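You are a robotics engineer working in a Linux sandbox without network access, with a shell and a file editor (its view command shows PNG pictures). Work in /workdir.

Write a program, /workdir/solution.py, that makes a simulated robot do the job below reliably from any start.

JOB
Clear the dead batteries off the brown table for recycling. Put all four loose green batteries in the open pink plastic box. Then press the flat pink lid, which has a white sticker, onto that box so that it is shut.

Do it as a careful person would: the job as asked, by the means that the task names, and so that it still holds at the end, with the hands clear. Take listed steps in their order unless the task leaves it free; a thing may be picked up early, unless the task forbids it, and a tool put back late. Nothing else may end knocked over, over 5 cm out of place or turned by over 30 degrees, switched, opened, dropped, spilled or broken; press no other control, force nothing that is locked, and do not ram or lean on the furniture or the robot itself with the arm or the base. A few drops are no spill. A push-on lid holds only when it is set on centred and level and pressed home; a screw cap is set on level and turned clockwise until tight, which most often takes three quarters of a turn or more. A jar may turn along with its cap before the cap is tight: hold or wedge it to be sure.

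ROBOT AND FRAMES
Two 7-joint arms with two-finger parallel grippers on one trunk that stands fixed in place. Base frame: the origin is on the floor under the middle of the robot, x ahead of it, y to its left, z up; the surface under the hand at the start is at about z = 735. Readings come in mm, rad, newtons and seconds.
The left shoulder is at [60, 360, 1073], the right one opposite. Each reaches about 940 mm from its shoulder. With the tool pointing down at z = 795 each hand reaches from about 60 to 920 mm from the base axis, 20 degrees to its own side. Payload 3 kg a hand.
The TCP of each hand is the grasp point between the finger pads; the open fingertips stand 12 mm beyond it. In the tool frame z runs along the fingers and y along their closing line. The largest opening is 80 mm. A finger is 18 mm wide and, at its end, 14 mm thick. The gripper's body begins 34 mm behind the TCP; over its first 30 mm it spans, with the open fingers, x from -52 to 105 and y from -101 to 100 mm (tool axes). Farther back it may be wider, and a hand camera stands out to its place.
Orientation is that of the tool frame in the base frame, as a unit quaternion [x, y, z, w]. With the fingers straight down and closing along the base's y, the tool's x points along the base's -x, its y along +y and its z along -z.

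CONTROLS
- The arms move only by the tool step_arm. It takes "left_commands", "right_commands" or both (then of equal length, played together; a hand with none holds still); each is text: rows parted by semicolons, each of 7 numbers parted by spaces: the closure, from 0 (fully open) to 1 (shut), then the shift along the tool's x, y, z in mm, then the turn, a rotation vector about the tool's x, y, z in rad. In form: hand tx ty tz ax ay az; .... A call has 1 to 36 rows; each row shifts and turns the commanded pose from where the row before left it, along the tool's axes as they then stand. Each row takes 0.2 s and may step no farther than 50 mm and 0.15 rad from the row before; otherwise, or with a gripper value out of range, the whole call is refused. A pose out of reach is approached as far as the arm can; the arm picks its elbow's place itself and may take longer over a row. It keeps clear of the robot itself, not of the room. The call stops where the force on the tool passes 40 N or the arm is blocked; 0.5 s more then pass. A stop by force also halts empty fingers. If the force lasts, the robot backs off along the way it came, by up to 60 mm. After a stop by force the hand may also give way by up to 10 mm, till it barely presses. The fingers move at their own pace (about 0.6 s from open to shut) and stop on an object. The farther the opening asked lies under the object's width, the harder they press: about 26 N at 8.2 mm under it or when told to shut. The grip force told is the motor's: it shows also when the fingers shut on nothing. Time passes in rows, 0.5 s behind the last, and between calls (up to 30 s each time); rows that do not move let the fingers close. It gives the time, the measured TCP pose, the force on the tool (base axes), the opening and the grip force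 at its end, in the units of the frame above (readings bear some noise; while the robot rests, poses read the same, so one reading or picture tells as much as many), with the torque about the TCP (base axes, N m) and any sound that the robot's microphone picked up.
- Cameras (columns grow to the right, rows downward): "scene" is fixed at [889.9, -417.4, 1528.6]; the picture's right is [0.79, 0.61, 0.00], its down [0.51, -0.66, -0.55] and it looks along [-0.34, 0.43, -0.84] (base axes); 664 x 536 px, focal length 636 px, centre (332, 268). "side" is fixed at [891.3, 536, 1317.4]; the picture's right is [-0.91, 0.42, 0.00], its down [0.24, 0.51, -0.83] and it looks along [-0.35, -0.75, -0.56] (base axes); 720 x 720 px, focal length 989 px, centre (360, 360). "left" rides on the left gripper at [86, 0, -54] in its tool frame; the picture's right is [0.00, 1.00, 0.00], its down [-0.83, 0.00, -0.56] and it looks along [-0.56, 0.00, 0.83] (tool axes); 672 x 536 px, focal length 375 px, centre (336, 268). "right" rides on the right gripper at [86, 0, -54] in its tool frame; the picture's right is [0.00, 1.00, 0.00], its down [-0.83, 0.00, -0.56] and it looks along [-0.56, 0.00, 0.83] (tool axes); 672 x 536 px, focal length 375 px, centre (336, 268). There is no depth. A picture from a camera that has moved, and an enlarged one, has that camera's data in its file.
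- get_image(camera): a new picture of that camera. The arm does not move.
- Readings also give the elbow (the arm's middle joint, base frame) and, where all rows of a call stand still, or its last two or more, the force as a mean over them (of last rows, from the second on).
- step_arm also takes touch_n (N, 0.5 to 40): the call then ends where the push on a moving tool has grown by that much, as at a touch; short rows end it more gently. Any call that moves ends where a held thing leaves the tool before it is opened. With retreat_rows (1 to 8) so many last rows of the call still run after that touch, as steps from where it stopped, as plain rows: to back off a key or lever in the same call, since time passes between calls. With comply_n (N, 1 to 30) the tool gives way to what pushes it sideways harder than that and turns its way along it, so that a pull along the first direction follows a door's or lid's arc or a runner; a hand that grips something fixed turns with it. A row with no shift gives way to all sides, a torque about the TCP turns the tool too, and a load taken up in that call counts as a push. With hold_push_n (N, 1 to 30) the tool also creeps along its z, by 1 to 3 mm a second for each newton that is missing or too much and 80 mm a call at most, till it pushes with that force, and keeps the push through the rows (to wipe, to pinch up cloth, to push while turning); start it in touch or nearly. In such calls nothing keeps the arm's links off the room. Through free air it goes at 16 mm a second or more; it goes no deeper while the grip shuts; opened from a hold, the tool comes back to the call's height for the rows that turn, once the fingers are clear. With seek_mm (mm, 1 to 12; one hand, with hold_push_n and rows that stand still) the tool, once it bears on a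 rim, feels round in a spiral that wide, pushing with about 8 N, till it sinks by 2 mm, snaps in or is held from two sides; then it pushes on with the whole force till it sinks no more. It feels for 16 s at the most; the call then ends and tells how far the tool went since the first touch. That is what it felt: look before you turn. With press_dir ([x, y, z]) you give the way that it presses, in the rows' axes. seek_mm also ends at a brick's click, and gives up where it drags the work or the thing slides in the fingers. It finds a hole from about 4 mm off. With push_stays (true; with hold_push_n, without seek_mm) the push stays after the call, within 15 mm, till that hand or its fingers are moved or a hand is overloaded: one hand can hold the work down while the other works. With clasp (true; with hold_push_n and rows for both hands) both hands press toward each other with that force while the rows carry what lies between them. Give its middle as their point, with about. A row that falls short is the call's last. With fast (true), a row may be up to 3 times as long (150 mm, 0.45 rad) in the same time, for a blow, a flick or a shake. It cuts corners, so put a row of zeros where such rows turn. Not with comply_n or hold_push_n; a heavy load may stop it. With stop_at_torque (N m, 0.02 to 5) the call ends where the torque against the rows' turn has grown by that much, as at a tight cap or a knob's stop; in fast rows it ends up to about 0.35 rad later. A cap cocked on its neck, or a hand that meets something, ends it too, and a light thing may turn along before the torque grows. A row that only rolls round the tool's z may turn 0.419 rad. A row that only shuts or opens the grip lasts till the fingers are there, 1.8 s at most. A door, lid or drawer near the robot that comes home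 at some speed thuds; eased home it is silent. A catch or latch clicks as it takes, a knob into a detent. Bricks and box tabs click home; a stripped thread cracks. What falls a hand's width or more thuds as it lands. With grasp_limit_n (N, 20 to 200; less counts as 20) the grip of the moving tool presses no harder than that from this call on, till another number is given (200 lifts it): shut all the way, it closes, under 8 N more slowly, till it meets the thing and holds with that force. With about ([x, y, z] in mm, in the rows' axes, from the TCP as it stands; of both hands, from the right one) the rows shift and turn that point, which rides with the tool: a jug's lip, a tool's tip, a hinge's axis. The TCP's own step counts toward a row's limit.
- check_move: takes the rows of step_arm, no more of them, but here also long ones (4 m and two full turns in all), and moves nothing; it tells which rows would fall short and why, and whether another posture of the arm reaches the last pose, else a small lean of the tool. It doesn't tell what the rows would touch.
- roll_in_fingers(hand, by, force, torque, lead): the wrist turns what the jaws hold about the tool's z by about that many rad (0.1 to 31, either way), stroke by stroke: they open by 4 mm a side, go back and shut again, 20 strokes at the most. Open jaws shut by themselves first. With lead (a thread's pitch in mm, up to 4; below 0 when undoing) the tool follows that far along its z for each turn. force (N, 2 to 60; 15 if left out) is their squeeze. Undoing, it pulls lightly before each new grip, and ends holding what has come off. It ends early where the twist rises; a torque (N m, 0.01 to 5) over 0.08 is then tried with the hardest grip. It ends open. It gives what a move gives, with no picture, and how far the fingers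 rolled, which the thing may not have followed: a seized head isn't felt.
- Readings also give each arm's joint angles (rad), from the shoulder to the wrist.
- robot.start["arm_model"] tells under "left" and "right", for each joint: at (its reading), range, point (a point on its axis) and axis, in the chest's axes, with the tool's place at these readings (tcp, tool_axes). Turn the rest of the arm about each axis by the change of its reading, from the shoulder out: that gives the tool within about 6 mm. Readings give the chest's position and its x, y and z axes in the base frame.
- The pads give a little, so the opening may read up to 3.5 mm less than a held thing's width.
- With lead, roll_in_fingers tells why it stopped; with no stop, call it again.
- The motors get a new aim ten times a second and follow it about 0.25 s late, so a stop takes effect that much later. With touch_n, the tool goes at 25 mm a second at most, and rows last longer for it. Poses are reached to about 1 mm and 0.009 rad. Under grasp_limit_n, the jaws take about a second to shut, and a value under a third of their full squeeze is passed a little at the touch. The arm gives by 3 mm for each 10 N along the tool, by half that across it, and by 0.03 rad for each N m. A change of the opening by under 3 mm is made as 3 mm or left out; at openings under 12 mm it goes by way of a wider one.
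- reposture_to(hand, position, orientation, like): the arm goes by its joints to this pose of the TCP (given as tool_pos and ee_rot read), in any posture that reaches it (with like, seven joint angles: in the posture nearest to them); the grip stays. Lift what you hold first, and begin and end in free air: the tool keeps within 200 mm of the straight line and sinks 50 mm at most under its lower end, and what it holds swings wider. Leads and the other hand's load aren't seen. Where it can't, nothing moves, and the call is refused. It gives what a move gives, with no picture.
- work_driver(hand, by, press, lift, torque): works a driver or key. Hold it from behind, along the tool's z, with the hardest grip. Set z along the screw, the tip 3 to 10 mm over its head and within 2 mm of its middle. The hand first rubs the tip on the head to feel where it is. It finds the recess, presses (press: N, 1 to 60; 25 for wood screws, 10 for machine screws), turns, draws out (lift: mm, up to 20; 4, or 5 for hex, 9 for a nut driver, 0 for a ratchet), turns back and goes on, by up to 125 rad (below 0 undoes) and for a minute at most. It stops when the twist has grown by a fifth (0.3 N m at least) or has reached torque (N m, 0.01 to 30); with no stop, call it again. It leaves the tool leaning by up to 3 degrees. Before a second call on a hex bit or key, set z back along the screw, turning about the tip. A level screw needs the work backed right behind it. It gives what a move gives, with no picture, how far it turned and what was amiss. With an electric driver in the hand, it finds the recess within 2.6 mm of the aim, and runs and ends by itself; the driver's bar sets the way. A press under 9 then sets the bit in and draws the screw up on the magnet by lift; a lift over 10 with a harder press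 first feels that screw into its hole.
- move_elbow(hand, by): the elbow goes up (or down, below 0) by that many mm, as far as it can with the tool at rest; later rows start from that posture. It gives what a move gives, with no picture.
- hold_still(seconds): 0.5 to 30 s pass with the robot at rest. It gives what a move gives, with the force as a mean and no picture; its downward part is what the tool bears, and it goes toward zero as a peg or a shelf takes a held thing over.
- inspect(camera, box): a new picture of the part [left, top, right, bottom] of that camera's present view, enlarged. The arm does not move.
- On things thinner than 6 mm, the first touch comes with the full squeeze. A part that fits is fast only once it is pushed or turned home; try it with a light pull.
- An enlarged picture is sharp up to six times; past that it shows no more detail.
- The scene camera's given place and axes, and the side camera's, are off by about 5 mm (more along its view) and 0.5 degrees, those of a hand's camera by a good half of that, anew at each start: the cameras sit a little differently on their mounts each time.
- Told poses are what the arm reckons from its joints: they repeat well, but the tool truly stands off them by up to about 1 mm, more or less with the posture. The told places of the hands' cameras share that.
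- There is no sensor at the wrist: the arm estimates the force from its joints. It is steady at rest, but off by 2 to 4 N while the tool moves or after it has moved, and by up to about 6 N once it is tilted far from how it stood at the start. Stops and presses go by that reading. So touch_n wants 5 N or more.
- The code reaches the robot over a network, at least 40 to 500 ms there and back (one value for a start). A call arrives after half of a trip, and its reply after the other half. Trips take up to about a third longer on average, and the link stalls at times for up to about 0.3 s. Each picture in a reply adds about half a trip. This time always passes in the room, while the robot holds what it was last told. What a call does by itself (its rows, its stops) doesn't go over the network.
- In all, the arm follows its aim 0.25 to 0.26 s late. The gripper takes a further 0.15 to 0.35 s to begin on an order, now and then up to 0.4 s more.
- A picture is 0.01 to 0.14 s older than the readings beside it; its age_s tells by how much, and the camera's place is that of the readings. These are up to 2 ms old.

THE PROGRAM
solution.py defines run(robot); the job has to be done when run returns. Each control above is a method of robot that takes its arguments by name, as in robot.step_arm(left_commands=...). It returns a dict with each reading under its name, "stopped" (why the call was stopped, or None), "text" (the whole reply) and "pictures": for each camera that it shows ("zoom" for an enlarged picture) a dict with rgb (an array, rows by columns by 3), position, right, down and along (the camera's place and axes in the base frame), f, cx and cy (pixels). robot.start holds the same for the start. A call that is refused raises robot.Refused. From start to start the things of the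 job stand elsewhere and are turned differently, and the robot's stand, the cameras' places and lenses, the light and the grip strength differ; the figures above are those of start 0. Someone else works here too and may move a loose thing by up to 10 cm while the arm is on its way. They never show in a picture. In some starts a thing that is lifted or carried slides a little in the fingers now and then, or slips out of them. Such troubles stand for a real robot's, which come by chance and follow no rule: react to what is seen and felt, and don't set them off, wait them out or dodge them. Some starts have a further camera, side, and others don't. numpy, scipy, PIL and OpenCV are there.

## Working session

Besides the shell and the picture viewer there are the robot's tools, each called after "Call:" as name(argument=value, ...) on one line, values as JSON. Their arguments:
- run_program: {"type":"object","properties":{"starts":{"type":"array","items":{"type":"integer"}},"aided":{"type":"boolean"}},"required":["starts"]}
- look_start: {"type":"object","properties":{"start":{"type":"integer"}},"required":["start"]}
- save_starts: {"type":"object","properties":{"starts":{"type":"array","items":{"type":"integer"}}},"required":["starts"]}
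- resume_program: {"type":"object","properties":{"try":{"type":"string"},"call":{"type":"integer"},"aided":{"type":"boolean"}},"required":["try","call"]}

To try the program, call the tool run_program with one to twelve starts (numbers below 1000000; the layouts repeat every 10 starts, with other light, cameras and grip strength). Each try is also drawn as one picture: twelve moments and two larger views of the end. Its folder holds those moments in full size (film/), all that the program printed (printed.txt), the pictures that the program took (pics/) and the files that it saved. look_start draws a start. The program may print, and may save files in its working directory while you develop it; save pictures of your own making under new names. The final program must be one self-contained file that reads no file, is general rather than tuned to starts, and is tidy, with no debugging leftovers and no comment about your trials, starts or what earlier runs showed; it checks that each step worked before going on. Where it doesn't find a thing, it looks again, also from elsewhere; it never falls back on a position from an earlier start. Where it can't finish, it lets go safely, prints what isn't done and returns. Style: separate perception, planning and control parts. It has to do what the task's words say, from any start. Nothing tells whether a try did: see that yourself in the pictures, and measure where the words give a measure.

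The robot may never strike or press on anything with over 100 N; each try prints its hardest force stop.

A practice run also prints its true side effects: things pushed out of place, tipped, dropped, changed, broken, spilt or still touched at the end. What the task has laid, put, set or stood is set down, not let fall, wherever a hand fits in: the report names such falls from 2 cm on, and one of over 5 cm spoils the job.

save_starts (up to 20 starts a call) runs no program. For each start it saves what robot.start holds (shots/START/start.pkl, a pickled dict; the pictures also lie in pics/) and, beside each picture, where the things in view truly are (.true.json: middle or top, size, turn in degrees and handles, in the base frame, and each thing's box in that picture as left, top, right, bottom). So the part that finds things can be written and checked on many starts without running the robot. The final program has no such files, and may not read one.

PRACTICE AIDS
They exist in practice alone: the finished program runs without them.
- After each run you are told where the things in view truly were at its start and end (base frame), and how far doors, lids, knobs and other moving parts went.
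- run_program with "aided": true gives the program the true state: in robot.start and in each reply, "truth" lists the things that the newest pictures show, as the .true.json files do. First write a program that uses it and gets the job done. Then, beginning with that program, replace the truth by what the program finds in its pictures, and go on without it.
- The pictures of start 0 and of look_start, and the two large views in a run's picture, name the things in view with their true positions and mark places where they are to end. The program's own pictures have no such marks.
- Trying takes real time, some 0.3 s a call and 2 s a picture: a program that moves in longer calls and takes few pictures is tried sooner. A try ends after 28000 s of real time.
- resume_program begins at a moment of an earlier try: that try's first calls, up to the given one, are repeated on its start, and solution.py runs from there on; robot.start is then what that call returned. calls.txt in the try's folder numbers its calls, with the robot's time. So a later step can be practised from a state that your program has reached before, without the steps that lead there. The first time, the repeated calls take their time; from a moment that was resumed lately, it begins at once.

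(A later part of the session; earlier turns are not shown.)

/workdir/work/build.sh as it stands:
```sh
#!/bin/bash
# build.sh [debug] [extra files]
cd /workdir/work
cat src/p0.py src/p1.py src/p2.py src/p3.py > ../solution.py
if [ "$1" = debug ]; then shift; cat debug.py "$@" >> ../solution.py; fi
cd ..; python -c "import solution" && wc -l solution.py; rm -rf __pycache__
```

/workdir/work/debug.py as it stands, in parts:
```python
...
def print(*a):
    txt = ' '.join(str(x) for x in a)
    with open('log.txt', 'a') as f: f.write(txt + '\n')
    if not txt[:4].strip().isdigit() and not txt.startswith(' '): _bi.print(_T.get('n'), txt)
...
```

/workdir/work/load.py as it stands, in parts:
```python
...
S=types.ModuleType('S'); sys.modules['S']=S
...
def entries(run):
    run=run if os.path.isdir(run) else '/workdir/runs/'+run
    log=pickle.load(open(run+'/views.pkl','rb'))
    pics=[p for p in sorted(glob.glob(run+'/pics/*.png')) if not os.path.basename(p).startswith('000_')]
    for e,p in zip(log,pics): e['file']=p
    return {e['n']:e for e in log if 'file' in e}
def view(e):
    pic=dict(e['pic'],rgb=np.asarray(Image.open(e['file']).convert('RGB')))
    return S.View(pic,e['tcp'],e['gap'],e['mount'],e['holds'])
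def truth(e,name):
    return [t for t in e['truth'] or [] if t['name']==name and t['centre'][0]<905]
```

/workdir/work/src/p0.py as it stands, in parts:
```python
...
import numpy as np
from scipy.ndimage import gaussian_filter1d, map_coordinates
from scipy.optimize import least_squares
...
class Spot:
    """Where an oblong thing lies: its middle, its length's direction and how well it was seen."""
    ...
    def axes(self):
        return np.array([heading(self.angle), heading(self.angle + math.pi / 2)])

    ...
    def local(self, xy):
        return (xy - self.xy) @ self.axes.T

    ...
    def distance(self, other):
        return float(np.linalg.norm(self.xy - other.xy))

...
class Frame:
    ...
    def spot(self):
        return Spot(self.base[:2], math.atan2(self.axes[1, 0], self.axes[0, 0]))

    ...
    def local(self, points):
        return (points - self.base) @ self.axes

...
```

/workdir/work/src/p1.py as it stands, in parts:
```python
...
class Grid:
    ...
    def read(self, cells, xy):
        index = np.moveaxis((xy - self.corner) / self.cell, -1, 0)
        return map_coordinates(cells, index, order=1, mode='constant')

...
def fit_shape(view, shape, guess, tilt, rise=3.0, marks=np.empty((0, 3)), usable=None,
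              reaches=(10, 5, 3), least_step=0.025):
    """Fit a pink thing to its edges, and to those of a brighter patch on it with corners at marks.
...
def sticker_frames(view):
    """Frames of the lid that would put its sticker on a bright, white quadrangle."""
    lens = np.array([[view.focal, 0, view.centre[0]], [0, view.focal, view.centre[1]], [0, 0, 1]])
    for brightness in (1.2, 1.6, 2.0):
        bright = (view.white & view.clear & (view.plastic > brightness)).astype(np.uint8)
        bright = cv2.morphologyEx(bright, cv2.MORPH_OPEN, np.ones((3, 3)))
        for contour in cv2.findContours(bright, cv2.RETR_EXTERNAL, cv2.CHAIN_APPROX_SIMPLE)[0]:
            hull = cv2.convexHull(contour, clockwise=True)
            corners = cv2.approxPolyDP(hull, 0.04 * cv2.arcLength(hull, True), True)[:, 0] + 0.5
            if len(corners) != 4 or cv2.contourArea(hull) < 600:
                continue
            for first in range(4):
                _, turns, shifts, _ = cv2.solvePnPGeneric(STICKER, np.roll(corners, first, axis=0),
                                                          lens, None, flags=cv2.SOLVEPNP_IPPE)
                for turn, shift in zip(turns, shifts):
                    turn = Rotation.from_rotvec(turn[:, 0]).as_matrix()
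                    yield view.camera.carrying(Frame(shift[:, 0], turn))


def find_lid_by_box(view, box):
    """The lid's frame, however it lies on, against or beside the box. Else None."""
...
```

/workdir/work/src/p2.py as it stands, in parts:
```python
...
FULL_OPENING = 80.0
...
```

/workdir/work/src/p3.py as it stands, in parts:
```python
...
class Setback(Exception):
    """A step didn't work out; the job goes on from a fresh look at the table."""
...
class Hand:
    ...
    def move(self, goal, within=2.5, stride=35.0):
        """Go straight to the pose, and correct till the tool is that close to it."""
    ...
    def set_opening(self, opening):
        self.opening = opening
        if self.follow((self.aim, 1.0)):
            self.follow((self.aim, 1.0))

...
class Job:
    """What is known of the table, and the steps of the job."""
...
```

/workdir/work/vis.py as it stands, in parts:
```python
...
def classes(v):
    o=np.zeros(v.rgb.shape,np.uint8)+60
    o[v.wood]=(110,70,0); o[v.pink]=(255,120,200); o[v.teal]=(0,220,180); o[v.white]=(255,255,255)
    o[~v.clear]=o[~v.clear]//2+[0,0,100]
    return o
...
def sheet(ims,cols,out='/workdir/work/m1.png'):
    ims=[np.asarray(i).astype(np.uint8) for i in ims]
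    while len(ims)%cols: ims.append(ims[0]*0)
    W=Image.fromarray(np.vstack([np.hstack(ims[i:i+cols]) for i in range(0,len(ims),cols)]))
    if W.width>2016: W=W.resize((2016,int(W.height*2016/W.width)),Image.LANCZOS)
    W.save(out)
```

```bash
cd /workdir; cat work/src/p3.py
```

```text
# ======================================================================================
# Control
# ======================================================================================

TOUCH_N, DRAG_N = 6.0, 7.0
PRESSES_N = (18.0, 30.0)
MOST_ROWS = 36
MOST_STEPS = 40
MOST_RETAKES = 3
WORK_AREA = (np.array([700.0, 0.0]), np.array([300.0, 460.0]))
LOOKOUTS = [(520, 170, 1050), (700, 110, 980), (420, 90, 1000), (580, 380, 1000)]
PARKING = (400, 400, 1000)


class Setback(Exception):
    """A step didn't work out; the job goes on from a fresh look at the table."""


class Link:
    """The robot, with its newest readings and the sounds that it has heard."""

    def __init__(self, robot):
        self.robot, self.readings, self.sounds = robot, robot.start, []

    def step(self, **arguments):
        try:
            self.readings = self.robot.step_arm(**arguments)
        except self.robot.Refused as refusal:
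            raise Setback(f'a move was refused ({refusal})') from None
        self.sounds += [line for line in self.readings['text'].splitlines() if 'heard' in line]
        return self.readings


class Hand:
    """One arm with its gripper and camera.

    aim is the commanded pose, from which moves are reckoned. The robot doesn't tell it, so it is
    kept here and drawn toward the readings.
    """

    def __init__(self, link, name):
        self.link, self.name = link, name
        self.aim, self.opening = self.pose, FULL_OPENING
        self.load, self.least_gap = None, 0.0
        self.mount = None

    @property
    def pose(self):
        readings = self.link.readings
        return Pose.of(np.array(readings[self.name + '_tool_pos']),
                       Rotation.from_quat(readings[self.name + '_ee_rot']).as_matrix())

    @property
    def gap(self):
        return self.link.readings[self.name + '_finger_gap']

    def look(self):
        picture = self.link.robot.get_image(camera=self.name)['pictures'][self.name]
        view = View(picture, self.pose.position, self.gap,
                    np.zeros(6) if self.mount is None else self.mount, self.load is BATTERY)
        if self.mount is None and not self.load:
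            self.mount = calibrate_mount(view)
            view.mount = view.mount if self.mount is None else self.mount
        return view

    # ---- through free air ------------------------------------------------------------

    def follow(self, *legs, **options):
        """Run straight legs, each a goal and a stride. Returns why they were stopped, or None."""
        closure, rows, aim = 1 - self.opening / FULL_OPENING, [], self.aim
        for goal, stride in legs:
            rows += [' '.join(f'{value:.5f}' for value in (closure, *step))
                     for step in straight_steps(aim, goal, stride)]
            aim = goal
        stopped = None
        while rows and not stopped:
            commands = {self.name + '_commands': ';'.join(rows[:MOST_ROWS])}
            stopped = self.link.step(**commands, **options)['stopped']
            rows = rows[MOST_ROWS:]
        self.aim = self.pose if stopped else aim
        if self.load and self.gap < self.least_gap:
            self.load = None
            raise Setback(f'something slipped out of the {self.name} hand')
        return stopped

    def move(self, goal, within=2.5, stride=35.0):
        """Go straight to the pose, and correct till the tool is that close to it."""
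        for _ in range(3):
            stopped = self.follow((goal, stride), (goal, stride))
            miss = self.pose.distance(goal)
            self.aim = self.aim.toward(self.pose, 1.0 if miss > 2.5 else 0.3)
            if stopped or miss <= within:
                break
        if stopped or miss > max(within, 4.0):
            raise Setback(f'the {self.name} hand did not get to its aim ({stopped or "out of reach"})')

    def rise(self, z=CARRY_Z):
        if self.pose.z < z - 3:
            self.move(self.aim.raised(z), within=6.0, stride=20.0)

    def travel(self, goal, opening=None):
        """Go to a pose over the table, above all that lies on it."""
        self.rise()
        if opening is not None and not self.load:
            self.opening = opening
        self.move(goal, within=6.0)

    def own_side(self, x, y, z):
        return Pose(np.array([x, y * SIDES[self.name]], float), z)

    def park(self):
        if self.pose.distance(self.own_side(*PARKING)) > 20:
            self.travel(self.own_side(*PARKING))

    def set_opening(self, opening):
        self.opening = opening
        if self.follow((self.aim, 1.0)):
            self.follow((self.aim, 1.0))

    # ---- in touch --------------------------------------------------------------------

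    def sink(self, force, *legs):
        """Follow legs that lead straight down, till the push has grown by that force."""
        if self.follow(*legs, touch_n=force):
            self.aim = legs[-1][0].raised(self.pose.z)

    def touch_down(self, goal, slack):
        """Sink till the tool touches something, which is due at that pose or up to slack above it.

        Returns how far above the pose it stopped.
        """
        slow, deepest = goal.raised(goal.z + slack + 3), goal.raised(goal.z - 7)
        for _ in range(3):
            before = self.pose.z
            self.sink(TOUCH_N, *[(slow, 5.0)] * int(before > slow.z), (deepest, 1.5))
            if self.pose.z <= goal.z + slack or self.pose.z > before - 1.5:
                break
        return self.pose.z - goal.z

    def touch_table(self, pose, slack, z=TABLE_Z):
        """touch_down with the fingertips on the table, or on a floor at that height."""
        return self.touch_down(pose.raised(z + pose.tip_depth(self.gap)), slack)

    def ease_off(self, height):
        self.follow((self.aim.raised(self.aim.z + height), 2.0))

    def press(self):
        """Press down on what the tool touches, harder if need be. Returns whether it snapped."""
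        for force in PRESSES_N:
            self.sink(force, (self.aim.raised(self.aim.z - force), 1.2))
            self.follow((self.aim.raised(self.pose.z), 3.0))
            if any('snap' in sound or 'click' in sound for sound in self.link.sounds):
                return True
        return False

    def take(self, grip, pose, shape, z=TABLE_Z):
        """Lower the fingers on both sides of a thing that lies at that height, grip it and lift it.

        The lid is held by a sliver of the pads. The fingers go right down for it, and are asked to
        close only a little under its width, so that they don't flick it away if it slips.
        Returns the tool's pose at the grip.
        """
        slack, lift, closed = (2.5, 0.0, grip.width - 4.5) if shape is LID else (6.0, 0.8, 0.0)
        self.opening = grip.opening
        self.move(pose.raised(z + FINGERTIP + 40))
        if self.touch_table(pose, slack, z) > slack:
            raise Setback('a finger came down on something')
        self.ease_off(lift)
        self.set_opening(closed)
        self.least_gap = max(grip.width - 6.5, closed + 1.2)
        if not self.least_gap < self.gap < grip.width + 3:
            self.let_go(grip.opening)
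            raise Setback('the fingers missed')
        self.load, gripped_at = shape, self.pose
        self.rise()
        return gripped_at

    def let_go(self, opening):
        self.load = None
        self.set_opening(opening)
        self.rise(LOOK_Z)

    def drag(self, shift):
        """Slide what the fingertips touch, bearing on it lightly."""
        self.follow((replace(self.aim, xy=self.aim.xy + shift), 5.0), hold_push_n=DRAG_N)
        self.aim = self.aim.raised(self.pose.z)
        self.rise()

    # ---- poses that this arm reaches -------------------------------------------------

    def reaching(self, pose, lean, limit):
        if lean > limit:
            raise Setback(f'a place is out of reach of the {self.name} hand')
        return leaned(self.name, pose, lean)

    def over(self, spot, z):
        """The pose over a spot, with the fingers closing across it, from which they reach down."""
        pose = Pose(spot.xy, z, facing(self.name, spot.xy, spot.angle, self.aim.yaw))
        return self.reaching(pose, lean_at_table(self.name, spot.xy), MOST_LEAN)

    def over_slot(self, box, along, z):
        """The pose over the box that holds a battery crosswise; it leans alike all along the box."""
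        yaw = facing(self.name, box.xy, box.turned().angle, self.aim.yaw)
        return self.reaching(Pose(box.at((along, 0)), z, yaw), lean_in_box(self.name, box),
                             MOST_LEAN_IN_BOX)


class Job:
    """What is known of the table, and the steps of the job."""

    def __init__(self, robot):
        self.link = Link(robot)
        self.hands = {name: Hand(self.link, name) for name in SIDES}
        self.active = None
        self.table = Grid(*WORK_AREA, 2.5)
        self.bare = np.zeros(self.table.xy.shape[:2], bool)
        self.box = self.lid = self.box_to_shut = None
        self.loose, self.inside = [], []
        self.wanted, self.retakes = BATTERY_COUNT, 0
        self.up_to_date = self.shut = False

    def use(self, name):
        """The hand to work with, once the other one is out of its way."""
        for other in self.hands.values():
            if other.name != name:
                other.park()
        self.active = name
        return self.hands[name]

    # ---- looking ---------------------------------------------------------------------

    def take_stock(self):
        """With empty hands, find out afresh how things stand."""
        for hand in self.hands.values():
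            if hand.load:
                self.set_down(hand, [hand.name], hand.pose.xy)
        if self.box_to_shut and self.recover_lid():
            return
        self.survey()
        if self.lid is None or self.box is None:
            raise Setback(f'the {"box" if self.lid else "lid"} is not to be seen')
        self.wanted = BATTERY_COUNT if self.loose else len(self.inside)
        self.up_to_date = True

    def survey(self):
        """Look over the table, from more places for as long as something is missing."""
        self.box, self.lid, self.loose, self.inside = None, None, [], []
        self.bare[:] = False
        counted = False
        for lookout in LOOKOUTS:
            for hand in sorted(self.hands.values(), key=lambda hand: hand.name != self.active):
                if lookout is not LOOKOUTS[0]:
                    self.use(hand.name)
                hand.travel(hand.own_side(*lookout), FULL_OPENING)
                self.take_in(hand.look())
            if self.box and self.lid:
                if len(self.loose) != BATTERY_COUNT and not counted:
                    self.count_inside(self.use(nearer_hand(self.box.xy)))
                    counted = True
                if len(self.loose) + len(self.inside) >= BATTERY_COUNT:
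                    return

    def take_in(self, view):
        """Add what a picture from high above shows to what is known."""
        def better(old, new):
            return new if new and (not old or new.quality > old.quality + 0.05) else old

        self.lid = better(self.lid, find_lid(view, self.table))
        self.box = self.box or find_box(view, self.table, self.lid)
        self.bare |= view.top_view(view.wood, self.table, TABLE_Z) > 0.5
        earlier, self.loose = self.loose, []
        for battery in loose_batteries(view, Grid(*WORK_AREA, 1.5), self.box):
            twin = min(earlier, key=battery.distance, default=None)
            if twin and twin.distance(battery) < 20:
                earlier.remove(twin)
                battery = better(twin, battery)
            self.loose.append(battery)
        self.loose += [old for old in earlier if not (self.box and self.box.covers(old.xy, BOX))]

    def measure_box(self, hand, pose_for):
        """Measure the box from the pose that pose_for gives for it, following it if it has moved."""
        for _ in range(3):
            hand.travel(pose_for(self.box))
            view = hand.look()
            box = find_box(view, Grid(self.box.xy, 190, 2.0), self.lid)
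            if box is None:
                raise Setback('the box is not where it was')
            before = self.box
            self.box = replace(box, angle=before.angle + wrap(box.angle - before.angle))
            if box.close_to(before, 12, 0.15):
                break
        return view

    def count_inside(self, hand):
        view = self.measure_box(hand, lambda box: viewpoint(hand.name, box.turned(), OVERLOOK_Z,
                                                            hand.aim.yaw))
        self.inside = batteries_in_box(view, self.box)

    # ---- moving things about the table -----------------------------------------------

    def free_cells(self):
        free = self.bare.copy()
        for spot, shape in [(self.box, BOX), (self.lid, LID), *((each, BATTERY) for each in self.loose)]:
            if spot:
                free &= ~spot.covers(self.table.xy, shape, 3)
        return free

    def set_down(self, hand, hands, near):
        """Lay the load on a bare place that those hands reach. Returns where the fingers were."""
        radius = 80.0 if hand.load is LID else 45.0
        pitch = hand.aim.lean @ heading(hand.aim.yaw) if hand.load is LID else 0.0
        for _ in range(3):
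            xy = free_place(self.table, self.free_cells(), radius, hands, near)
            spot = Spot(hand.aim.xy if xy is None else xy, 0.0)
            pose = pitched(hand.name, spot, CARRY_Z, pitch)
            hand.travel(pose)
            self.bare &= np.linalg.norm(self.table.xy - spot.xy, axis=-1) > radius - 15
            if hand.touch_table(pose, slack=8.0) <= 8.0:
                break
        hand.ease_off(1.0)
        hand.let_go(min(hand.gap + 10, FULL_OPENING))
        return spot

    def drag(self, spot, shape, hands=SIDES, z=TABLE_Z):
        """Slide the box or the lid to where one of those hands reaches it and has room round it."""
        free = self.free_cells() | spot.covers(self.table.xy, shape, 10)
        if shape is LID:
            free &= ~self.box.covers(self.table.xy, BOX, 3)
        shift = plan_drag(spot, shape, 30.0 if shape is LID else 5.0, hands, self.table, free)
        if shift is None:
            raise Setback('something lies far out of reach')
        start = leading_point(spot, shape, shift) if z == TABLE_Z else spot.xy
        leans = {name: max(lean_at_table(name, start), lean_at_table(name, start + shift))
                 for name in SIDES}
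        hand = self.use(min(SIDES, key=lambda name: (leans[name], stretch(name, start))))
        pose = Pose(start, CARRY_Z + z - TABLE_Z, facing(hand.name, start, spot.turned().angle))
        self.up_to_date = False
        hand.travel(hand.reaching(pose, leans[hand.name], MOST_LEAN), opening=0.0)
        hand.touch_table(hand.aim, slack=8.0, z=z)
        hand.drag(shift)

    # ---- batteries -------------------------------------------------------------------

    def work_on_batteries(self):
        """Bring one battery into the box, or nearer to that."""
        if lean_in_box(nearer_hand(self.box.xy), self.box) > EASY_LEAN:
            return self.drag(self.box, BOX)
        choice = choose_battery(self.loose, self.box, self.active)
        if choice is None:
            self.loose = []
            return
        battery, name, direct = choice
        self.loose.remove(battery)
        hand = self.use(name)
        grip = self.pick_battery(hand, battery)
        if grip is None:
            return
        across = grip.width == BATTERY.width
        if direct and across and not grip.slide:
            return self.put_in_box(hand)
        spot = self.set_down(hand, SIDES, (grip.spot.xy + self.box.xy) / 2)
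        self.loose.append(spot if across else spot.turned())

    def pick_battery(self, hand, battery):
        """Look closely and take the battery. Returns the grip, or None if it is no longer there."""
        for _ in range(3):
            hand.travel(hand.over(battery, LOOK_Z), opening=32.0)
            view = hand.look()
            seen = loose_batteries(view, Grid(battery.xy, 90, 1.0), self.box)
            before, battery = battery, min(seen, key=battery.distance, default=None)
            if battery is None or battery.distance(before) > 35:
                return None
            if battery.close_to(before, 12, 0.35):
                break
        grip = grip_battery(battery, Clutter(view, battery, BATTERY))
        hand.take(grip, hand.over(grip.spot, LOOK_Z), BATTERY)
        self.bare |= battery.covers(self.table.xy, BATTERY, 20)
        return grip

    def put_in_box(self, hand):
        """Set the battery on the box's floor or, where that is taken, on the others."""
        lower, release = plan_slot(self.inside)
        for _ in range(2):
            self.measure_box(hand, lambda box: hand.over_slot(box, lower, CARRY_Z))
            slot = hand.over_slot(self.box, lower, CARRY_Z)
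            hand.move(slot)
            height = hand.touch_table(slot, slack=8.0, z=TABLE_Z + BOX_FLOOR)
            if height < BATTERY.high + 5:
                break
        else:
            raise Setback('the battery does not go down into the box')
        hand.ease_off(2.0)
        if height <= 8.0 and abs(release - lower) > 2:
            hand.follow((hand.over_slot(self.box, release, hand.aim.z), 4.0), touch_n=2 * TOUCH_N)
        hand.let_go(RELEASE_OPENING)
        before = len(self.inside)
        self.count_inside(hand)
        if len(self.inside) <= before:
            raise Setback('the battery does not show in the box')

    # ---- lid -------------------------------------------------------------------------

    def work_on_lid(self):
        """Shut the box, or bring the lid or the box to where that can be done."""
        choice = choose_closer(self.box, self.lid)
        if choice is None:
            return self.drag(self.box, BOX)
        name, pitch, direct = choice
        if not direct:
            return self.drag(self.lid, LID, [name])
        hand = self.use(name)
        hand.opening = FULL_OPENING
        self.measure_box(hand, lambda box: viewpoint(name, box, CARRY_Z, hand.aim.yaw, pitch))
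        grip = self.measure_lid(hand, pitch)
        choice = choose_closer(self.box, self.lid)
        if grip.room < 1:
            self.drag(self.lid, LID, [name])
        elif choice and choice[0] == name and choice[2]:
            self.seat_lid(hand, self.pick_lid(hand, grip, choice[1], TABLE_Z))

    def measure_lid(self, hand, pitch):
        """Measure the lid from close above, following it if it has moved. Returns a grip for it."""
        for _ in range(3):
            hand.travel(viewpoint(hand.name, self.lid, LOOK_Z, hand.aim.yaw, pitch), FULL_OPENING)
            view = hand.look()
            lid = find_lid(view, Grid(self.lid.xy, 190, 2.0))
            if lid is None:
                raise Setback('the lid is not where it was')
            before, self.lid = self.lid, lid
            if lid.close_to(before, 12, 0.15):
                break
        return grip_lid(lid, tab_side(view, lid), Clutter(view, lid, LID))

    def pick_lid(self, hand, grip, pitch, z):
        """Take the lid from that height. Returns how it sits in the hand."""
        self.box_to_shut = self.box
        pose = hand.take(grip, pitched(hand.name, grip.spot, CARRY_Z, pitch, hand.aim.yaw), LID, z)
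        guess = pose.frame.relative(Frame.level(Spot(self.lid.xy, pose.yaw), z))
        self.bare |= self.lid.covers(self.table.xy, LID, 12)
        self.lid = None
        return find_hold(hand.look(), guess) or guess

    def seat(self, hand, hold, offset=0.0):
        box = replace(self.box, xy=self.box.at((offset, 0)))
        pose = seating_pose(hand.name, box, hold, hand.aim.yaw)
        if pose is None:
            raise Setback(f'the box is out of reach of the {hand.name} hand')
        return pose

    def line_up(self, hand, hold):
        """Hold the lid over the box and measure both, following the box if it has shifted."""
        for _ in range(3):
            hand.travel(self.seat(hand, hold).raised(CARRY_Z + 3))
            view = hand.look()
            hold = find_hold(view, hold) or hold
            box = box_under_lid(view, self.box, hold)
            if box.quality < 0.3:
                break
            if box.close_to(self.box, 1.5, 0.025):
                return hold
            self.box = self.box_to_shut = box
        raise Setback('the box is not where it was')

    def seat_lid(self, hand, hold):
        """Set the lid on the rim and press it home, trying a little to each side if it won't go."""
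        for offset in (0.0, 1.5, -1.5):
            hold = self.line_up(hand, hold)
            seat = self.seat(hand, hold, offset)
            hand.move(seat.raised(seat.z + 7), within=1.2)
            self.link.sounds.clear()
            if abs(hand.touch_down(seat, slack=4.0)) <= 4.0 and hand.press():
                self.shut = True
                hand.let_go(FULL_OPENING)
                return self.check_shut(hand)
        raise Setback('the lid does not snap on')

    def look_by_box(self, hand, spot, z, pitch=0.0):
        hand.travel(viewpoint(hand.name, spot, z, hand.aim.yaw, pitch), FULL_OPENING)
        return find_lid_by_box(hand.look(), self.box)

    def check_shut(self, hand):
        lid = self.look_by_box(hand, self.box, OVERLOOK_Z)
        if lid and lid.base[2] < RIM_Z - 12:
            self.shut = False
            raise Setback('the lid has not stayed on the box')

    def recover_lid(self):
        """Deal with a lid that has fallen on or against the box. Returns whether there is one.

        A lid that lies level on the rim is taken and set on anew; any other is slid off.
        """
        self.box = self.box_to_shut
        name, pitch, _ = choose_closer(self.box, self.box) or (nearer_hand(self.box.xy), 0.0, False)
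        hand = self.use(name)
        lid = (self.look_by_box(hand, self.box, SEARCH_Z)
               or self.look_by_box(hand, self.box.turned(), SEARCH_Z))
        if lid is None or lid.lies_level_at(TABLE_Z):
            return False
        self.lid = lid.spot
        reached = within_reach(name, pitched(name, self.lid, LID_ON_BOX_Z - 8, pitch))
        if lid.lies_level_at(RIM_Z) and reached and self.retakes < MOST_RETAKES:
            self.retakes += 1
            self.lid = (self.look_by_box(hand, self.lid, OVERLOOK_Z, pitch) or lid).spot
            self.seat_lid(hand, self.pick_lid(hand, lid_grip(self.lid, 1), pitch, RIM_Z))
        else:
            self.retakes = 0
            self.drag(self.lid, LID, z=lid.base[2] + LID.high)
        return True

    # ---- the whole job ---------------------------------------------------------------

    def next_step(self):
        if not self.up_to_date:
            self.take_stock()
        elif self.loose:
            self.work_on_batteries()
        elif len(self.inside) < self.wanted:
            raise Setback('a battery is not where it was')
        else:
            self.work_on_lid()

    def clear_hands(self):
        """Lay down what is still held, and leave the table."""
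        for hand in sorted(self.hands.values(), key=lambda hand: hand.name != self.active):
            with contextlib.suppress(Setback):
                if hand.load:
                    self.set_down(hand, [hand.name], hand.pose.xy)
            with contextlib.suppress(Setback):
                hand.park()

    def report(self):
        undone = []
        if len(self.inside) < BATTERY_COUNT:
            undone.append(f'only {len(self.inside)} of {BATTERY_COUNT} batteries were seen in the box')
        if not self.shut:
            undone.append('the box is not shut')
        print('Not done: ' + ', and '.join(undone) + '.' if undone else 'Done.')

    def run(self):
        for _ in range(MOST_STEPS):
            try:
                self.next_step()
            except Setback as setback:
                print(f'Looking again, because {setback}.')
                self.up_to_date = False
            if self.shut:
                break
        self.clear_hands()
        self.report()


def run(robot):
    Job(robot).run()
```

```bash
cd /workdir; ls runs/014_start20 runs/014_start30; tail -32 runs/014_start20/log.txt | cut -c1-220; grep -n "LOOK\|batteries_in_box" runs/013_start35/printed.txt | tail -12 | cut -c1-200
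```

```text
runs/014_start20:
calls.txt
film
film.png
log.txt
pics
printed.txt
solution.py
views.pkl

runs/014_start30:
calls.txt
film
film.png
log.txt
pics
printed.txt
solution.py
views.pkl
123 215.5s right n14 [ 757.8 -104.5  792.5] yaw -9.8 lean [0.1 0.3] gap 79.8/0N F [ 2.5 -1.6  0.4]   
124 LOOK right
       find_box (758.1,-105.0,170.1d q1.00) err[-0.1 0.0 0.1d]
125 217.5s right n5  [721.3  -2.5 802.8] yaw -1.9 lean [ 0.1 -0.2] gap 79.8/0N F [ 2.6 -1.1 -0.5]   
126 LOOK right
       find_lid (724.9,-1.0,-1.9d q0.93) err[0.0 -0.0 0.1d]
       grip_lid xy [725.   2.] open 80 width 74 room 1.9 slide 0
       choose_closer ('right', 0.0, np.True_)
127 219.2s right n2  [725.2   2.  786.9] yaw -2.1 lean [ 0.1 -0.2] gap 79.8/0N F [ 0.8 -1.4  0.1]   
128 222.8s right n16 [725.5   2.5 747.3] yaw -2.1 lean [-0.1 -0.1] gap 79.8/0N F [ 1.4 -0.9 -0.4] {'touch_n': 6.0} stopped in row 15 (right hand): TOUCH 
129 223.7s right n1  [725.5   2.5 747.3] yaw -2.1 lean [-0.1 -0.1] gap 79.8/0N F [ 1.3 -1.  -0.7]   
130 225.1s right n1  [725.4   2.6 747.4] yaw -1.7 lean [-0.1 -0.1] gap 73.1/18N F [ 0.9 -0.3 -0.9]   
131 226.6s right n4  [725.    1.9 792.1] yaw -1.7 lean [-0.1 -0.1] gap 73.1/19N F [ 1.1 -0.1 -2.4]   
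132 LOOK right
       find_hold base [ 0.1 -2.  12.6] room [724.8  -0.2 779.5] ypr [-1.9  0.3  1. ] (724.8,-0.2,-1.9d q0.00) err[0.1 0.8 0.1d][([725.0, 1.0, 781.0], 1)]
       seating_pose (array([ 758.5, -102.8,  779.6]), -9.8, array([-0., -1.]))
133 228.5s right n5  [ 758.6 -102.9  794.8] yaw -9.8 lean [-0.1 -0.7] gap 73.1/18N F [ 2.1 -1.3 -0.6]   
134 LOOK right
       find_hold base [ 0.  -2.1 12.6] room [ 758.2 -105.1  782.2] ypr [-9.9  0.1  0.4] (758.2,-105.1,-9.9d q0.00) err[-0.6 -0.0 0.1d][([758.0, -103.0, 784.0], 0)]
       box_under_lid (757.8,-105.3,170.1d q0.98) err[0.2 -0.3 0.1d]
       seating_pose (array([ 758.5, -102.7,  779.6]), -9.8, array([-0. , -1.1]))
135 229.8s right n2  [ 758.9 -103.   786. ] yaw -9.8 lean [-0.1 -0.7] gap 73.1/19N F [ 1.4 -1.9 -0.1]   
136 232.1s right n10 [ 759.3 -102.6  780.3] yaw -9.8 lean [-0.1 -0.9] gap 73.1/18N F [0.2 0.3 1.6] {'touch_n': 6.0} stopped in row 8 (right hand): TOUCH 
137 235.1s right n15 [ 759.5 -103.2  778.4] yaw -9.8 lean [ 0.4 -0.8] gap 73.1/18N F [ 0.6 -0.3  2. ] {'touch_n': 18.0} stopped in row 12 (right hand): TOUCH ['heard: snap']
138 235.9s right n1  [ 759.  -103.1  778.4] yaw -9.8 lean [ 0.3 -0.9] gap 73.1/19N F [ 2.1 -0.7  1.8]   
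139 237.0s right n1  [ 758.5 -103.   777.7] yaw -9.9 lean [-0.1 -1.3] gap 80.0/0N F [ 2.  -0.1 -1. ]   
140 238.2s right n3  [ 758.4 -103.   801.5] yaw -9.9 lean [-0.1 -1.3] gap 80.0/0N F [ 1.6 -1.2 -2.3]   
141 239.5s right n3  [ 758.1 -105.5  841.8] yaw -9.8 lean [0.1 0.1] gap 80.0/0N F [ 1.3 -1.2 -0.4]   
142 LOOK right
       find_lid_by_box None TRUE [([759.0, -103.0, 768.0], 170.0, 0), ([758.0, -105.0, 751.0], 170.0, 0)]
143 243.4s right n15 [ 400.4 -399.8 1000.1] yaw 0.1 lean [ 0.1 -0.2] gap 80.0/0N F [ 1.4  1.  -1. ]   
Done.
117: 55 LOOK left
119:       batteries_in_box [-2.9  0.1]/-0d/q0.93 [-35.8  -0.7]/-2d/q0.85 [-51.  -1.]/-2d/q0.88 TRUE [-2.8  0.9] z746 [-35.2   0.3] z746 [-50.2  -0.8] z746
124: 58 LOOK right
139: 65 LOOK right
153: 72 LOOK right
155:       batteries_in_box [25.6 -0.8]/1d/q0.93 [-21.6  -0.5]/-2d/q0.86 [-38.2  -0.5]/-3d/q0.87 [-52.   -0.9]/-1d/q0.70 TRUE [-20.7  -0.4] z746 [-35.1  -0.6] z746 [25.9 -1.8] z746 [-49.6  -0.9] z746
161: 75 LOOK left
165: 77 LOOK left
178: 83 LOOK left
183: 85 LOOK left
199: 93 LOOK left
200:       batteries_in_box  TRUE [-20.1  -0.1] z746 [-34.5  -0.4] z746 [26.5 -1.5] z746 [-48.1  -1.2] z746
```

```bash
cd /workdir; cat work/load.py; cat work/vis.py; ls runs/014_start20/pics | tail -4; grep -n find_lid_by_box runs/014_start*/log.txt | cut -c1-250
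```

```text
"""exec the source parts and load logged views of a run."""
import pickle, glob, os, sys, numpy as np
from PIL import Image
sys.path.insert(0,'/workdir/work')
import types
S=types.ModuleType('S'); sys.modules['S']=S
exec(''.join(open(f'/workdir/work/src/p{i}.py').read() for i in range(4)), S.__dict__)
np.set_printoptions(suppress=True, linewidth=200, precision=1)
def entries(run):
    run=run if os.path.isdir(run) else '/workdir/runs/'+run
    log=pickle.load(open(run+'/views.pkl','rb'))
    pics=[p for p in sorted(glob.glob(run+'/pics/*.png')) if not os.path.basename(p).startswith('000_')]
    for e,p in zip(log,pics): e['file']=p
    return {e['n']:e for e in log if 'file' in e}
def view(e):
    pic=dict(e['pic'],rgb=np.asarray(Image.open(e['file']).convert('RGB')))
    return S.View(pic,e['tcp'],e['gap'],e['mount'],e['holds'])
def truth(e,name):
    return [t for t in e['truth'] or [] if t['name']==name and t['centre'][0]<905]
import numpy as np, cv2
from PIL import Image
def classes(v):
    o=np.zeros(v.rgb.shape,np.uint8)+60
    o[v.wood]=(110,70,0); o[v.pink]=(255,120,200); o[v.teal]=(0,220,180); o[v.white]=(255,255,255)
    o[~v.clear]=o[~v.clear]//2+[0,0,100]
    return o
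def draw(img,edges,col=(0,255,0),k=1):
    img=np.ascontiguousarray(img.astype(np.uint8))
    if k!=1: img=cv2.resize(img,None,fx=k,fy=k,interpolation=cv2.INTER_CUBIC)
    for a,b in edges:
        cv2.line(img,tuple(((a*k-.5)*16).astype(int)),tuple(((b*k-.5)*16).astype(int)),col,1,cv2.LINE_AA,4)
    return img
def sheet(ims,cols,out='/workdir/work/m1.png'):
    ims=[np.asarray(i).astype(np.uint8) for i in ims]
    while len(ims)%cols: ims.append(ims[0]*0)
    W=Image.fromarray(np.vstack([np.hstack(ims[i:i+cols]) for i in range(0,len(ims),cols)]))
    if W.width>2016: W=W.resize((2016,int(W.height*2016/W.width)),Image.LANCZOS)
    W.save(out)
163_right.json
163_right.png
172_right.json
172_right.png
runs/014_start20/log.txt:154:       find_lid_by_box (array([725.1, -24.7, 731.7]), array([-1.2,  1.4,  2.1])) TRUE [([724.0, -24.0, 737.0], 179.0, 1), ([758.0, -105.0, 751.0], 170.0, 0)]
runs/014_start20/log.txt:188:       find_lid_by_box (array([725.9,   1.3, 730.1]), array([-1.8,  0.6,  1.9])) TRUE [([725.0, 1.0, 737.0], 178.0, 1), ([758.0, -105.0, 751.0], 170.0, 0)]
runs/014_start20/log.txt:233:       find_lid_by_box None TRUE [([759.0, -103.0, 768.0], 170.0, 0), ([758.0, -105.0, 751.0], 170.0, 0)]
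runs/014_start30/log.txt:153:       find_lid_by_box None TRUE [([706.0, 17.0, 737.0], -127.0, 1), ([757.0, -105.0, 751.0], 170.0, 0)]
runs/014_start30/log.txt:156:       find_lid_by_box (array([706. ,  20.2, 730.3]), array([52.8, -0.1, -0.5])) TRUE [([706.0, 17.0, 737.0], -127.0, 1), ([757.0, -105.0, 751.0], 170.0, 0)]
runs/014_start30/log.txt:189:       find_lid_by_box None TRUE [([701.0, 21.0, 737.0], -127.0, 1), ([757.0, -105.0, 751.0], 170.0, 0)]
runs/014_start30/log.txt:192:       find_lid_by_box (array([701. ,  24.2, 730.4]), array([53. , -0.1, -0.5])) TRUE [([701.0, 21.0, 737.0], -127.0, 1), ([757.0, -105.0, 751.0], 170.0, 0)]
runs/014_start30/log.txt:237:       find_lid_by_box None TRUE [([757.0, -103.0, 768.0], 170.0, 0), ([757.0, -105.0, 751.0], 170.0, 0)]
```

```bash
cd /workdir/work; cat > t13.py <<'E'
from load import *
import vis
ims=[]
for run in ('014_start20','014_start30'):
    E=entries(run)
    e=E[max(E)]; v=view(e)
    ims+= [v.rgb, vis.classes(v)]
vis.sheet(ims,2)
E
python t13.py
```

```text
(no output)
```

View /workdir/work/m1.png

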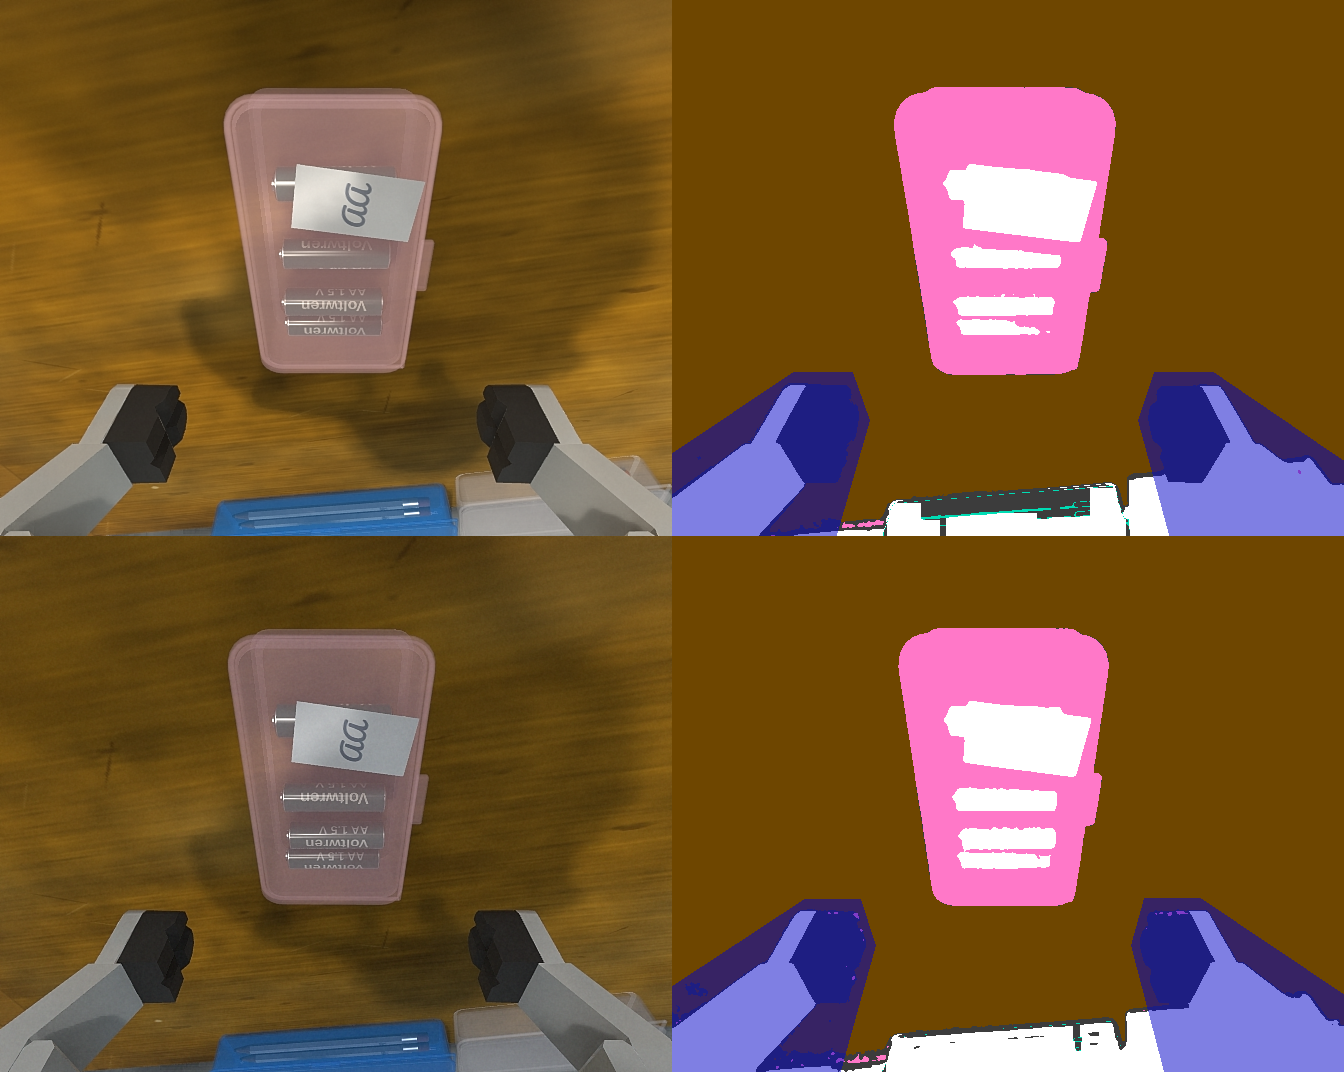

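```bash
cd /workdir/work; cat > t14.py <<'E'
from load import *
import vis, cv2, math
from scipy.spatial.transform import Rotation
ims=[]
for run in ('014_start20','014_start30'):
    E=entries(run)
    e=E[max(E)]; v=view(e)
    t=truth(e,'plastic box')[0]; box=S.Spot(np.array(t['centre'][:2],float), math.radians(t['yaw']))
    for f in S.sticker_frames(v):
        if f.axes[2,2]>0.6 and f.spot.distance(box)<200:
            lid,q=S.fit_shape(v,S.LID_WITH_SKIRT,f,0.15,rise=15.0,marks=S.STICKER,reaches=(12,6,3))
            print(f.base, Rotation.from_matrix(f.axes).as_euler('ZYX',degrees=True), '->', lid.base, Rotation.from_matrix(lid.axes).as_euler('ZYX',degrees=True), round(q,2))
    ims+=[np.dstack([np.clip(v.plastic*100,0,255)]*3)]+[np.dstack([255*(v.white&(v.plastic>b))]*3) for b in (1.2,1.6)]
    print()
vis.sheet(ims,3)
E
python t14.py
```

```text
[ 695.8 -122.3  884.2] [-94.6  -0.1 -19.3] -> [ 759.5 -114.2  856.1] [-94.1  -1.3 -14.2] 0.0
[713.2 -90.5 870.5] [177.9  -9.7   0.4] -> [714.2 -80.9 870.7] [161.9 -11.    7.8] 0.0
[715.8 -64.5 878.7] [85.4  0.1 19.3] -> [722.2 -63.3 874.5] [97.2 -3.  18.9] 0.0
[ 770.9 -108.8  860.7] [-2.1  9.7 -0.4] -> [ 760.4 -112.3  863.3] [-18.1  11.5  -9.1] 0.0
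```

View /workdir/work/m1.png

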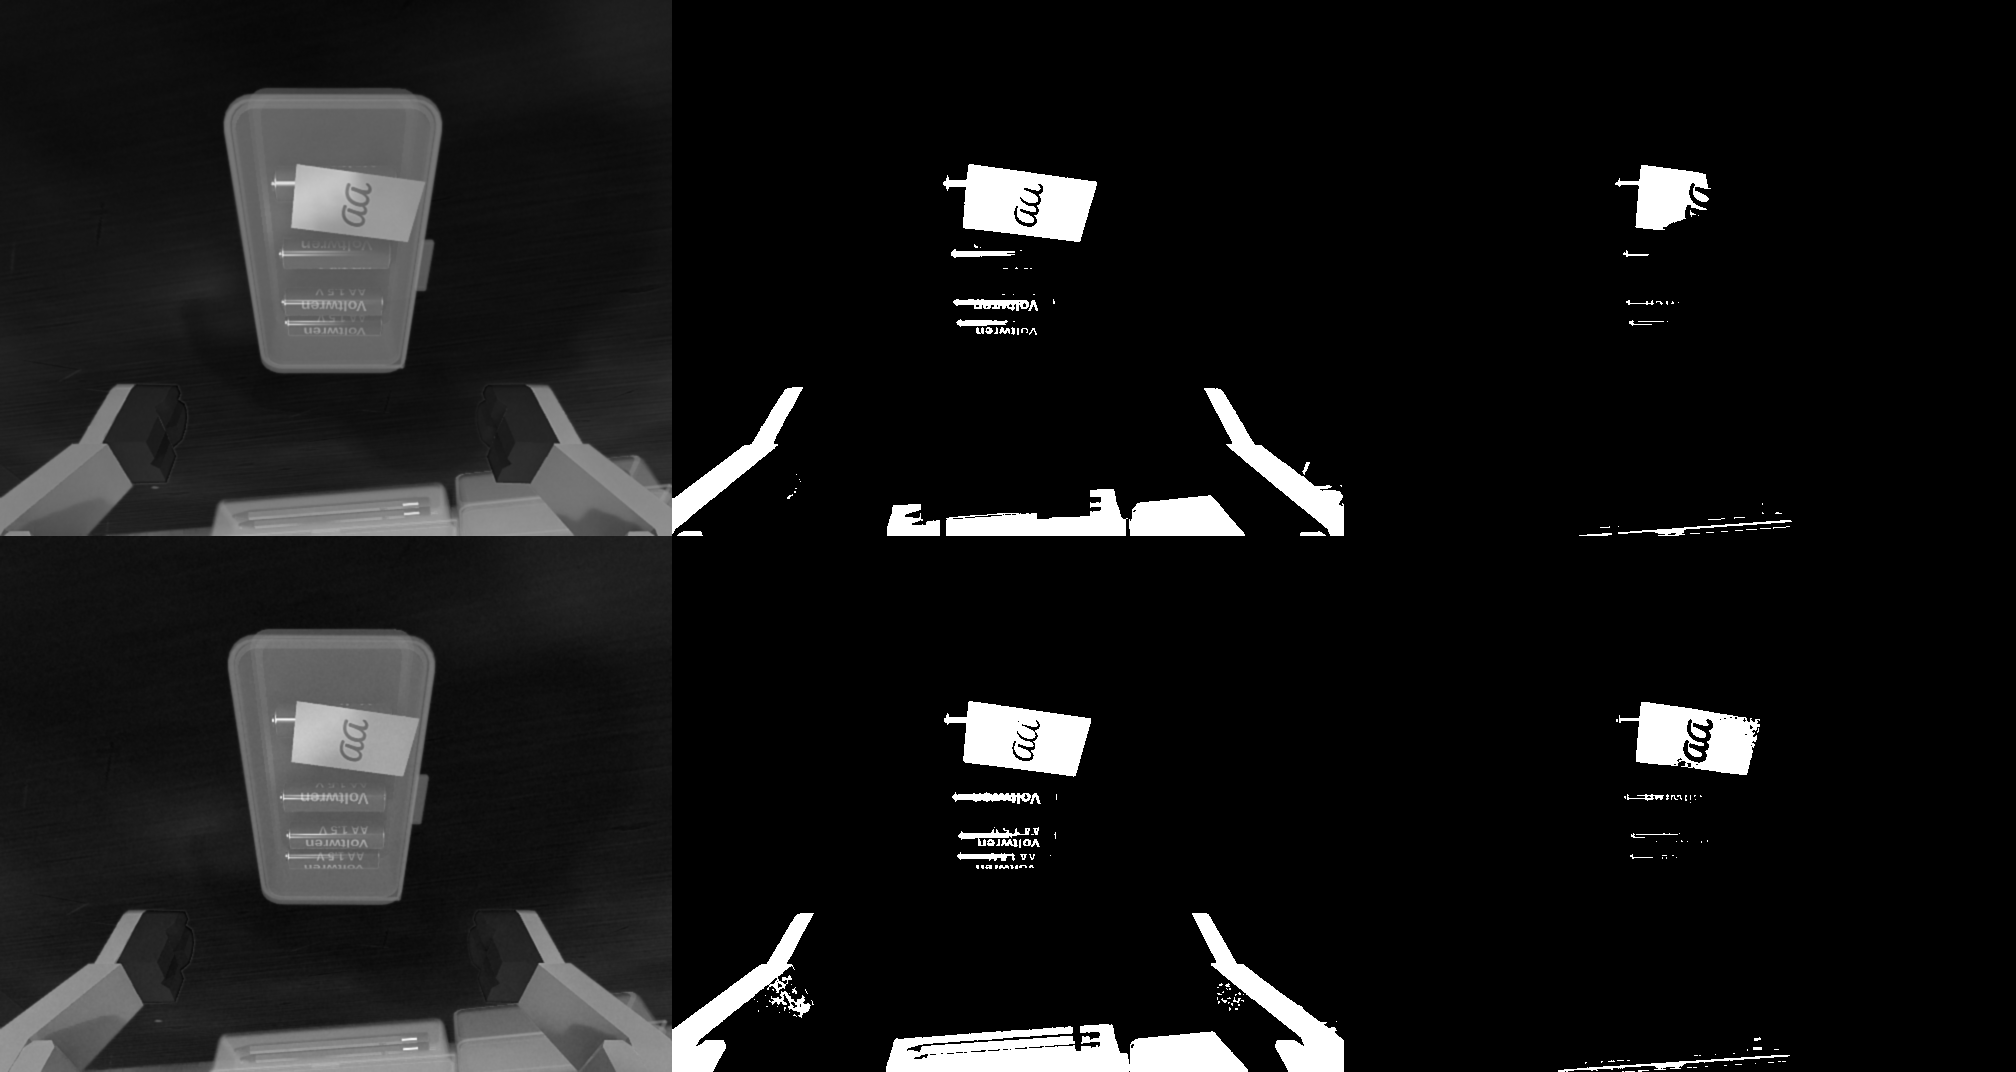

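```bash
cd /workdir/work; python - <<'E'
import re
s=open('src/p1.py').read()
old=s[s.index("    for brightness in (1.2, 1.6, 2.0):"):s.index("            hull = cv2.convexHull(contour, clockwise=True)")]
new='''    for brightness in (1.2, 1.4, 1.7):
        bright = binary_fill_holes(view.white & view.clear & (view.plastic > brightness))
        bright = cv2.morphologyEx(bright.astype(np.uint8), cv2.MORPH_OPEN, np.ones((9, 9)))
        for contour in cv2.findContours(bright, cv2.RETR_EXTERNAL, cv2.CHAIN_APPROX_SIMPLE)[0]:
'''
open('src/p1.py','w').write(s.replace(old,new))
s=open('src/p0.py').read()
open('src/p0.py','w').write(s.replace("import gaussian_filter1d,","import binary_fill_holes, gaussian_filter1d,"))
E
cat > t15.py <<'E'
from load import *
import vis, cv2, math, time
from scipy.spatial.transform import Rotation
runs=sorted(glob.glob('/workdir/runs/01[1-9]_*')+glob.glob('/workdir/runs/0[2-9]?_*'))
for run in runs:
    try: E=entries(run)
    except Exception as ex: continue
    if not E: continue
    e=E[max(E)]; v=view(e)
    tb=truth(e,'plastic box')
    if not tb: print(run[-11:],'no box truth'); continue
    t=tb[0]; box=S.Spot(np.array(t['centre'][:2],float), math.radians(t['yaw']))
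    t0=time.time(); lid=S.find_lid_by_box(v,box)
    print(run[-11:], 'z%.0f'%e['tcp'][2], lid and (box.local(lid.base[:2]), round(lid.base[2]-S.RIM_Z,1), (Rotation.from_matrix(lid.axes).as_euler('ZYX',degrees=True)-[t['yaw'],0,0]+90)%180-90), [(x['centre'][2],x['tilt']) for x in truth(e,'box lid')], '%.1fs'%(time.time()-t0))
E
python t15.py
```

```text
011_start21 z802 None [(768.0, 0)] 0.2s
011_start23 z1051 None [(737.0, 1)] 0.1s
011_start24 z837 None [(737.0, 1)] 0.0s
011_start25 z802 (array([-0.4, -0. ]), np.float64(-0.7), array([ 0.1,  0. , -1. ])) [(768.0, 0)] 0.1s
011_start26 z837 None [(737.0, 1)] 0.0s
011_start27 z802 (array([-0.4,  0.5]), np.float64(-0.9), array([-0.6, -0. , -1.1])) [(768.0, 0)] 0.1s
011_start28 z837 None [(737.0, 1)] 0.1s
011_start29 z837 (array([-128.9,  -74.3]), np.float64(-31.1), array([36.9,  0.7,  3.3])) [(737.0, 1)] 0.3s
012_start23 z842 (array([ 1.1, -0.1]), np.float64(-1.1), array([ 0.4,  1.3, -0.3])) [(768.0, 0)] 0.5s
012_start24 z842 (array([-1.7,  0.3]), np.float64(-0.9), array([-0.6,  1.3, -0.3])) [(768.0, 0)] 0.1s
012_start28 z842 (array([-0. ,  0.9]), np.float64(-1.5), array([-0.1,  0.4, -0.9])) [(768.0, 0)] 0.4s
013_start30 z1000 None [(757.0, 33)] 0.0s
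013_start31 z842 (array([ 1.5, -0.9]), np.float64(-1.7), array([ 0.6,  0.7, -0.7])) [(768.0, 0)] 0.2s
013_start32 z842 (array([ 0.2, -0.6]), np.float64(-1.7), array([-0.5,  0.2, -0. ])) [(768.0, 0)] 0.5s
013_start33 z842 (array([2.9, 0.2]), np.float64(-0.0), array([ 0.9,  1.3, -0.2])) [(768.0, 0)] 0.3s
013_start34 z842 (array([-0.2, -0.2]), np.float64(0.0), array([ 0.5,  1.4, -0.5])) [(768.0, 0)] 0.1s
013_start35 z842 (array([1.9, 0.5]), np.float64(-0.4), array([ 0. ,  1.6, -0.1])) [(768.0, 0)] 0.1s
013_start36 z842 (array([-0.4,  0.5]), np.float64(-1.2), array([ 0.3,  1.3, -0.8])) [(768.0, 0)] 0.1s
013_start37 z842 (array([ 0.7, -0.7]), np.float64(-0.3), array([ 0.6,  1.7, -0.7])) [(768.0, 0)] 0.2s
013_start38 z842 (array([ 2.4, -0.6]), np.float64(-0.2), array([-0.3,  0.9, -0.2])) [(768.0, 0)] 0.3s
013_start39 z842 (array([-0.8,  0. ]), np.float64(-0.7), array([ 0.4,  1.5, -0.5])) [(768.0, 0)] 0.2s
014_start20 z842 (array([0.2, 0. ]), np.float64(-1.2), array([-0.1,  0. , -0.4])) [(768.0, 0)] 0.5s
014_start30 z842 (array([0.2, 0.5]), np.float64(-1.3), array([-0.3, -0. , -0.3])) [(768.0, 0)] 0.6s
```

```bash
cd /workdir/work; cat > hook_drop.py <<'E'

# ---- test hook: let the lid go at chosen places over the box ----
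MOST_STEPS = 40
_DROPS = DROPS
_line_up = Job.line_up
def _hooked(self, hand, hold):
    hold = _line_up(self, hand, hold)
    if _DROPS:
        al, ac, yaw = _DROPS.pop(0)
        aim = hand.aim
        hand.move(replace(aim, xy=aim.xy + np.array([al, ac]) @ Spot(aim.xy, aim.yaw).axes, yaw=aim.yaw + math.radians(yaw)))
        hand.load = None
        hand.set_opening(FULL_OPENING)
        self.retakes = 0
        raise Setback(f'TEST DROP {al} {ac} {yaw}')
    return hold
Job.line_up = _hooked
E
echo "DROPS=[(0,0,0),(4,3,4),(25,-10,15),(10,25,-30)]" > /tmp/a.py; ./build.sh debug /tmp/a.py hook_drop.py; sed -n 70,74p ../runs/013_start35/calls.txt | cut -c1-120
```

```text
1512 solution.py
70 103.0 s step_arm
71 104.1 s step_arm
72 104.2 s get_image
73 108.6 s step_arm
74 112.5 s step_arm
```

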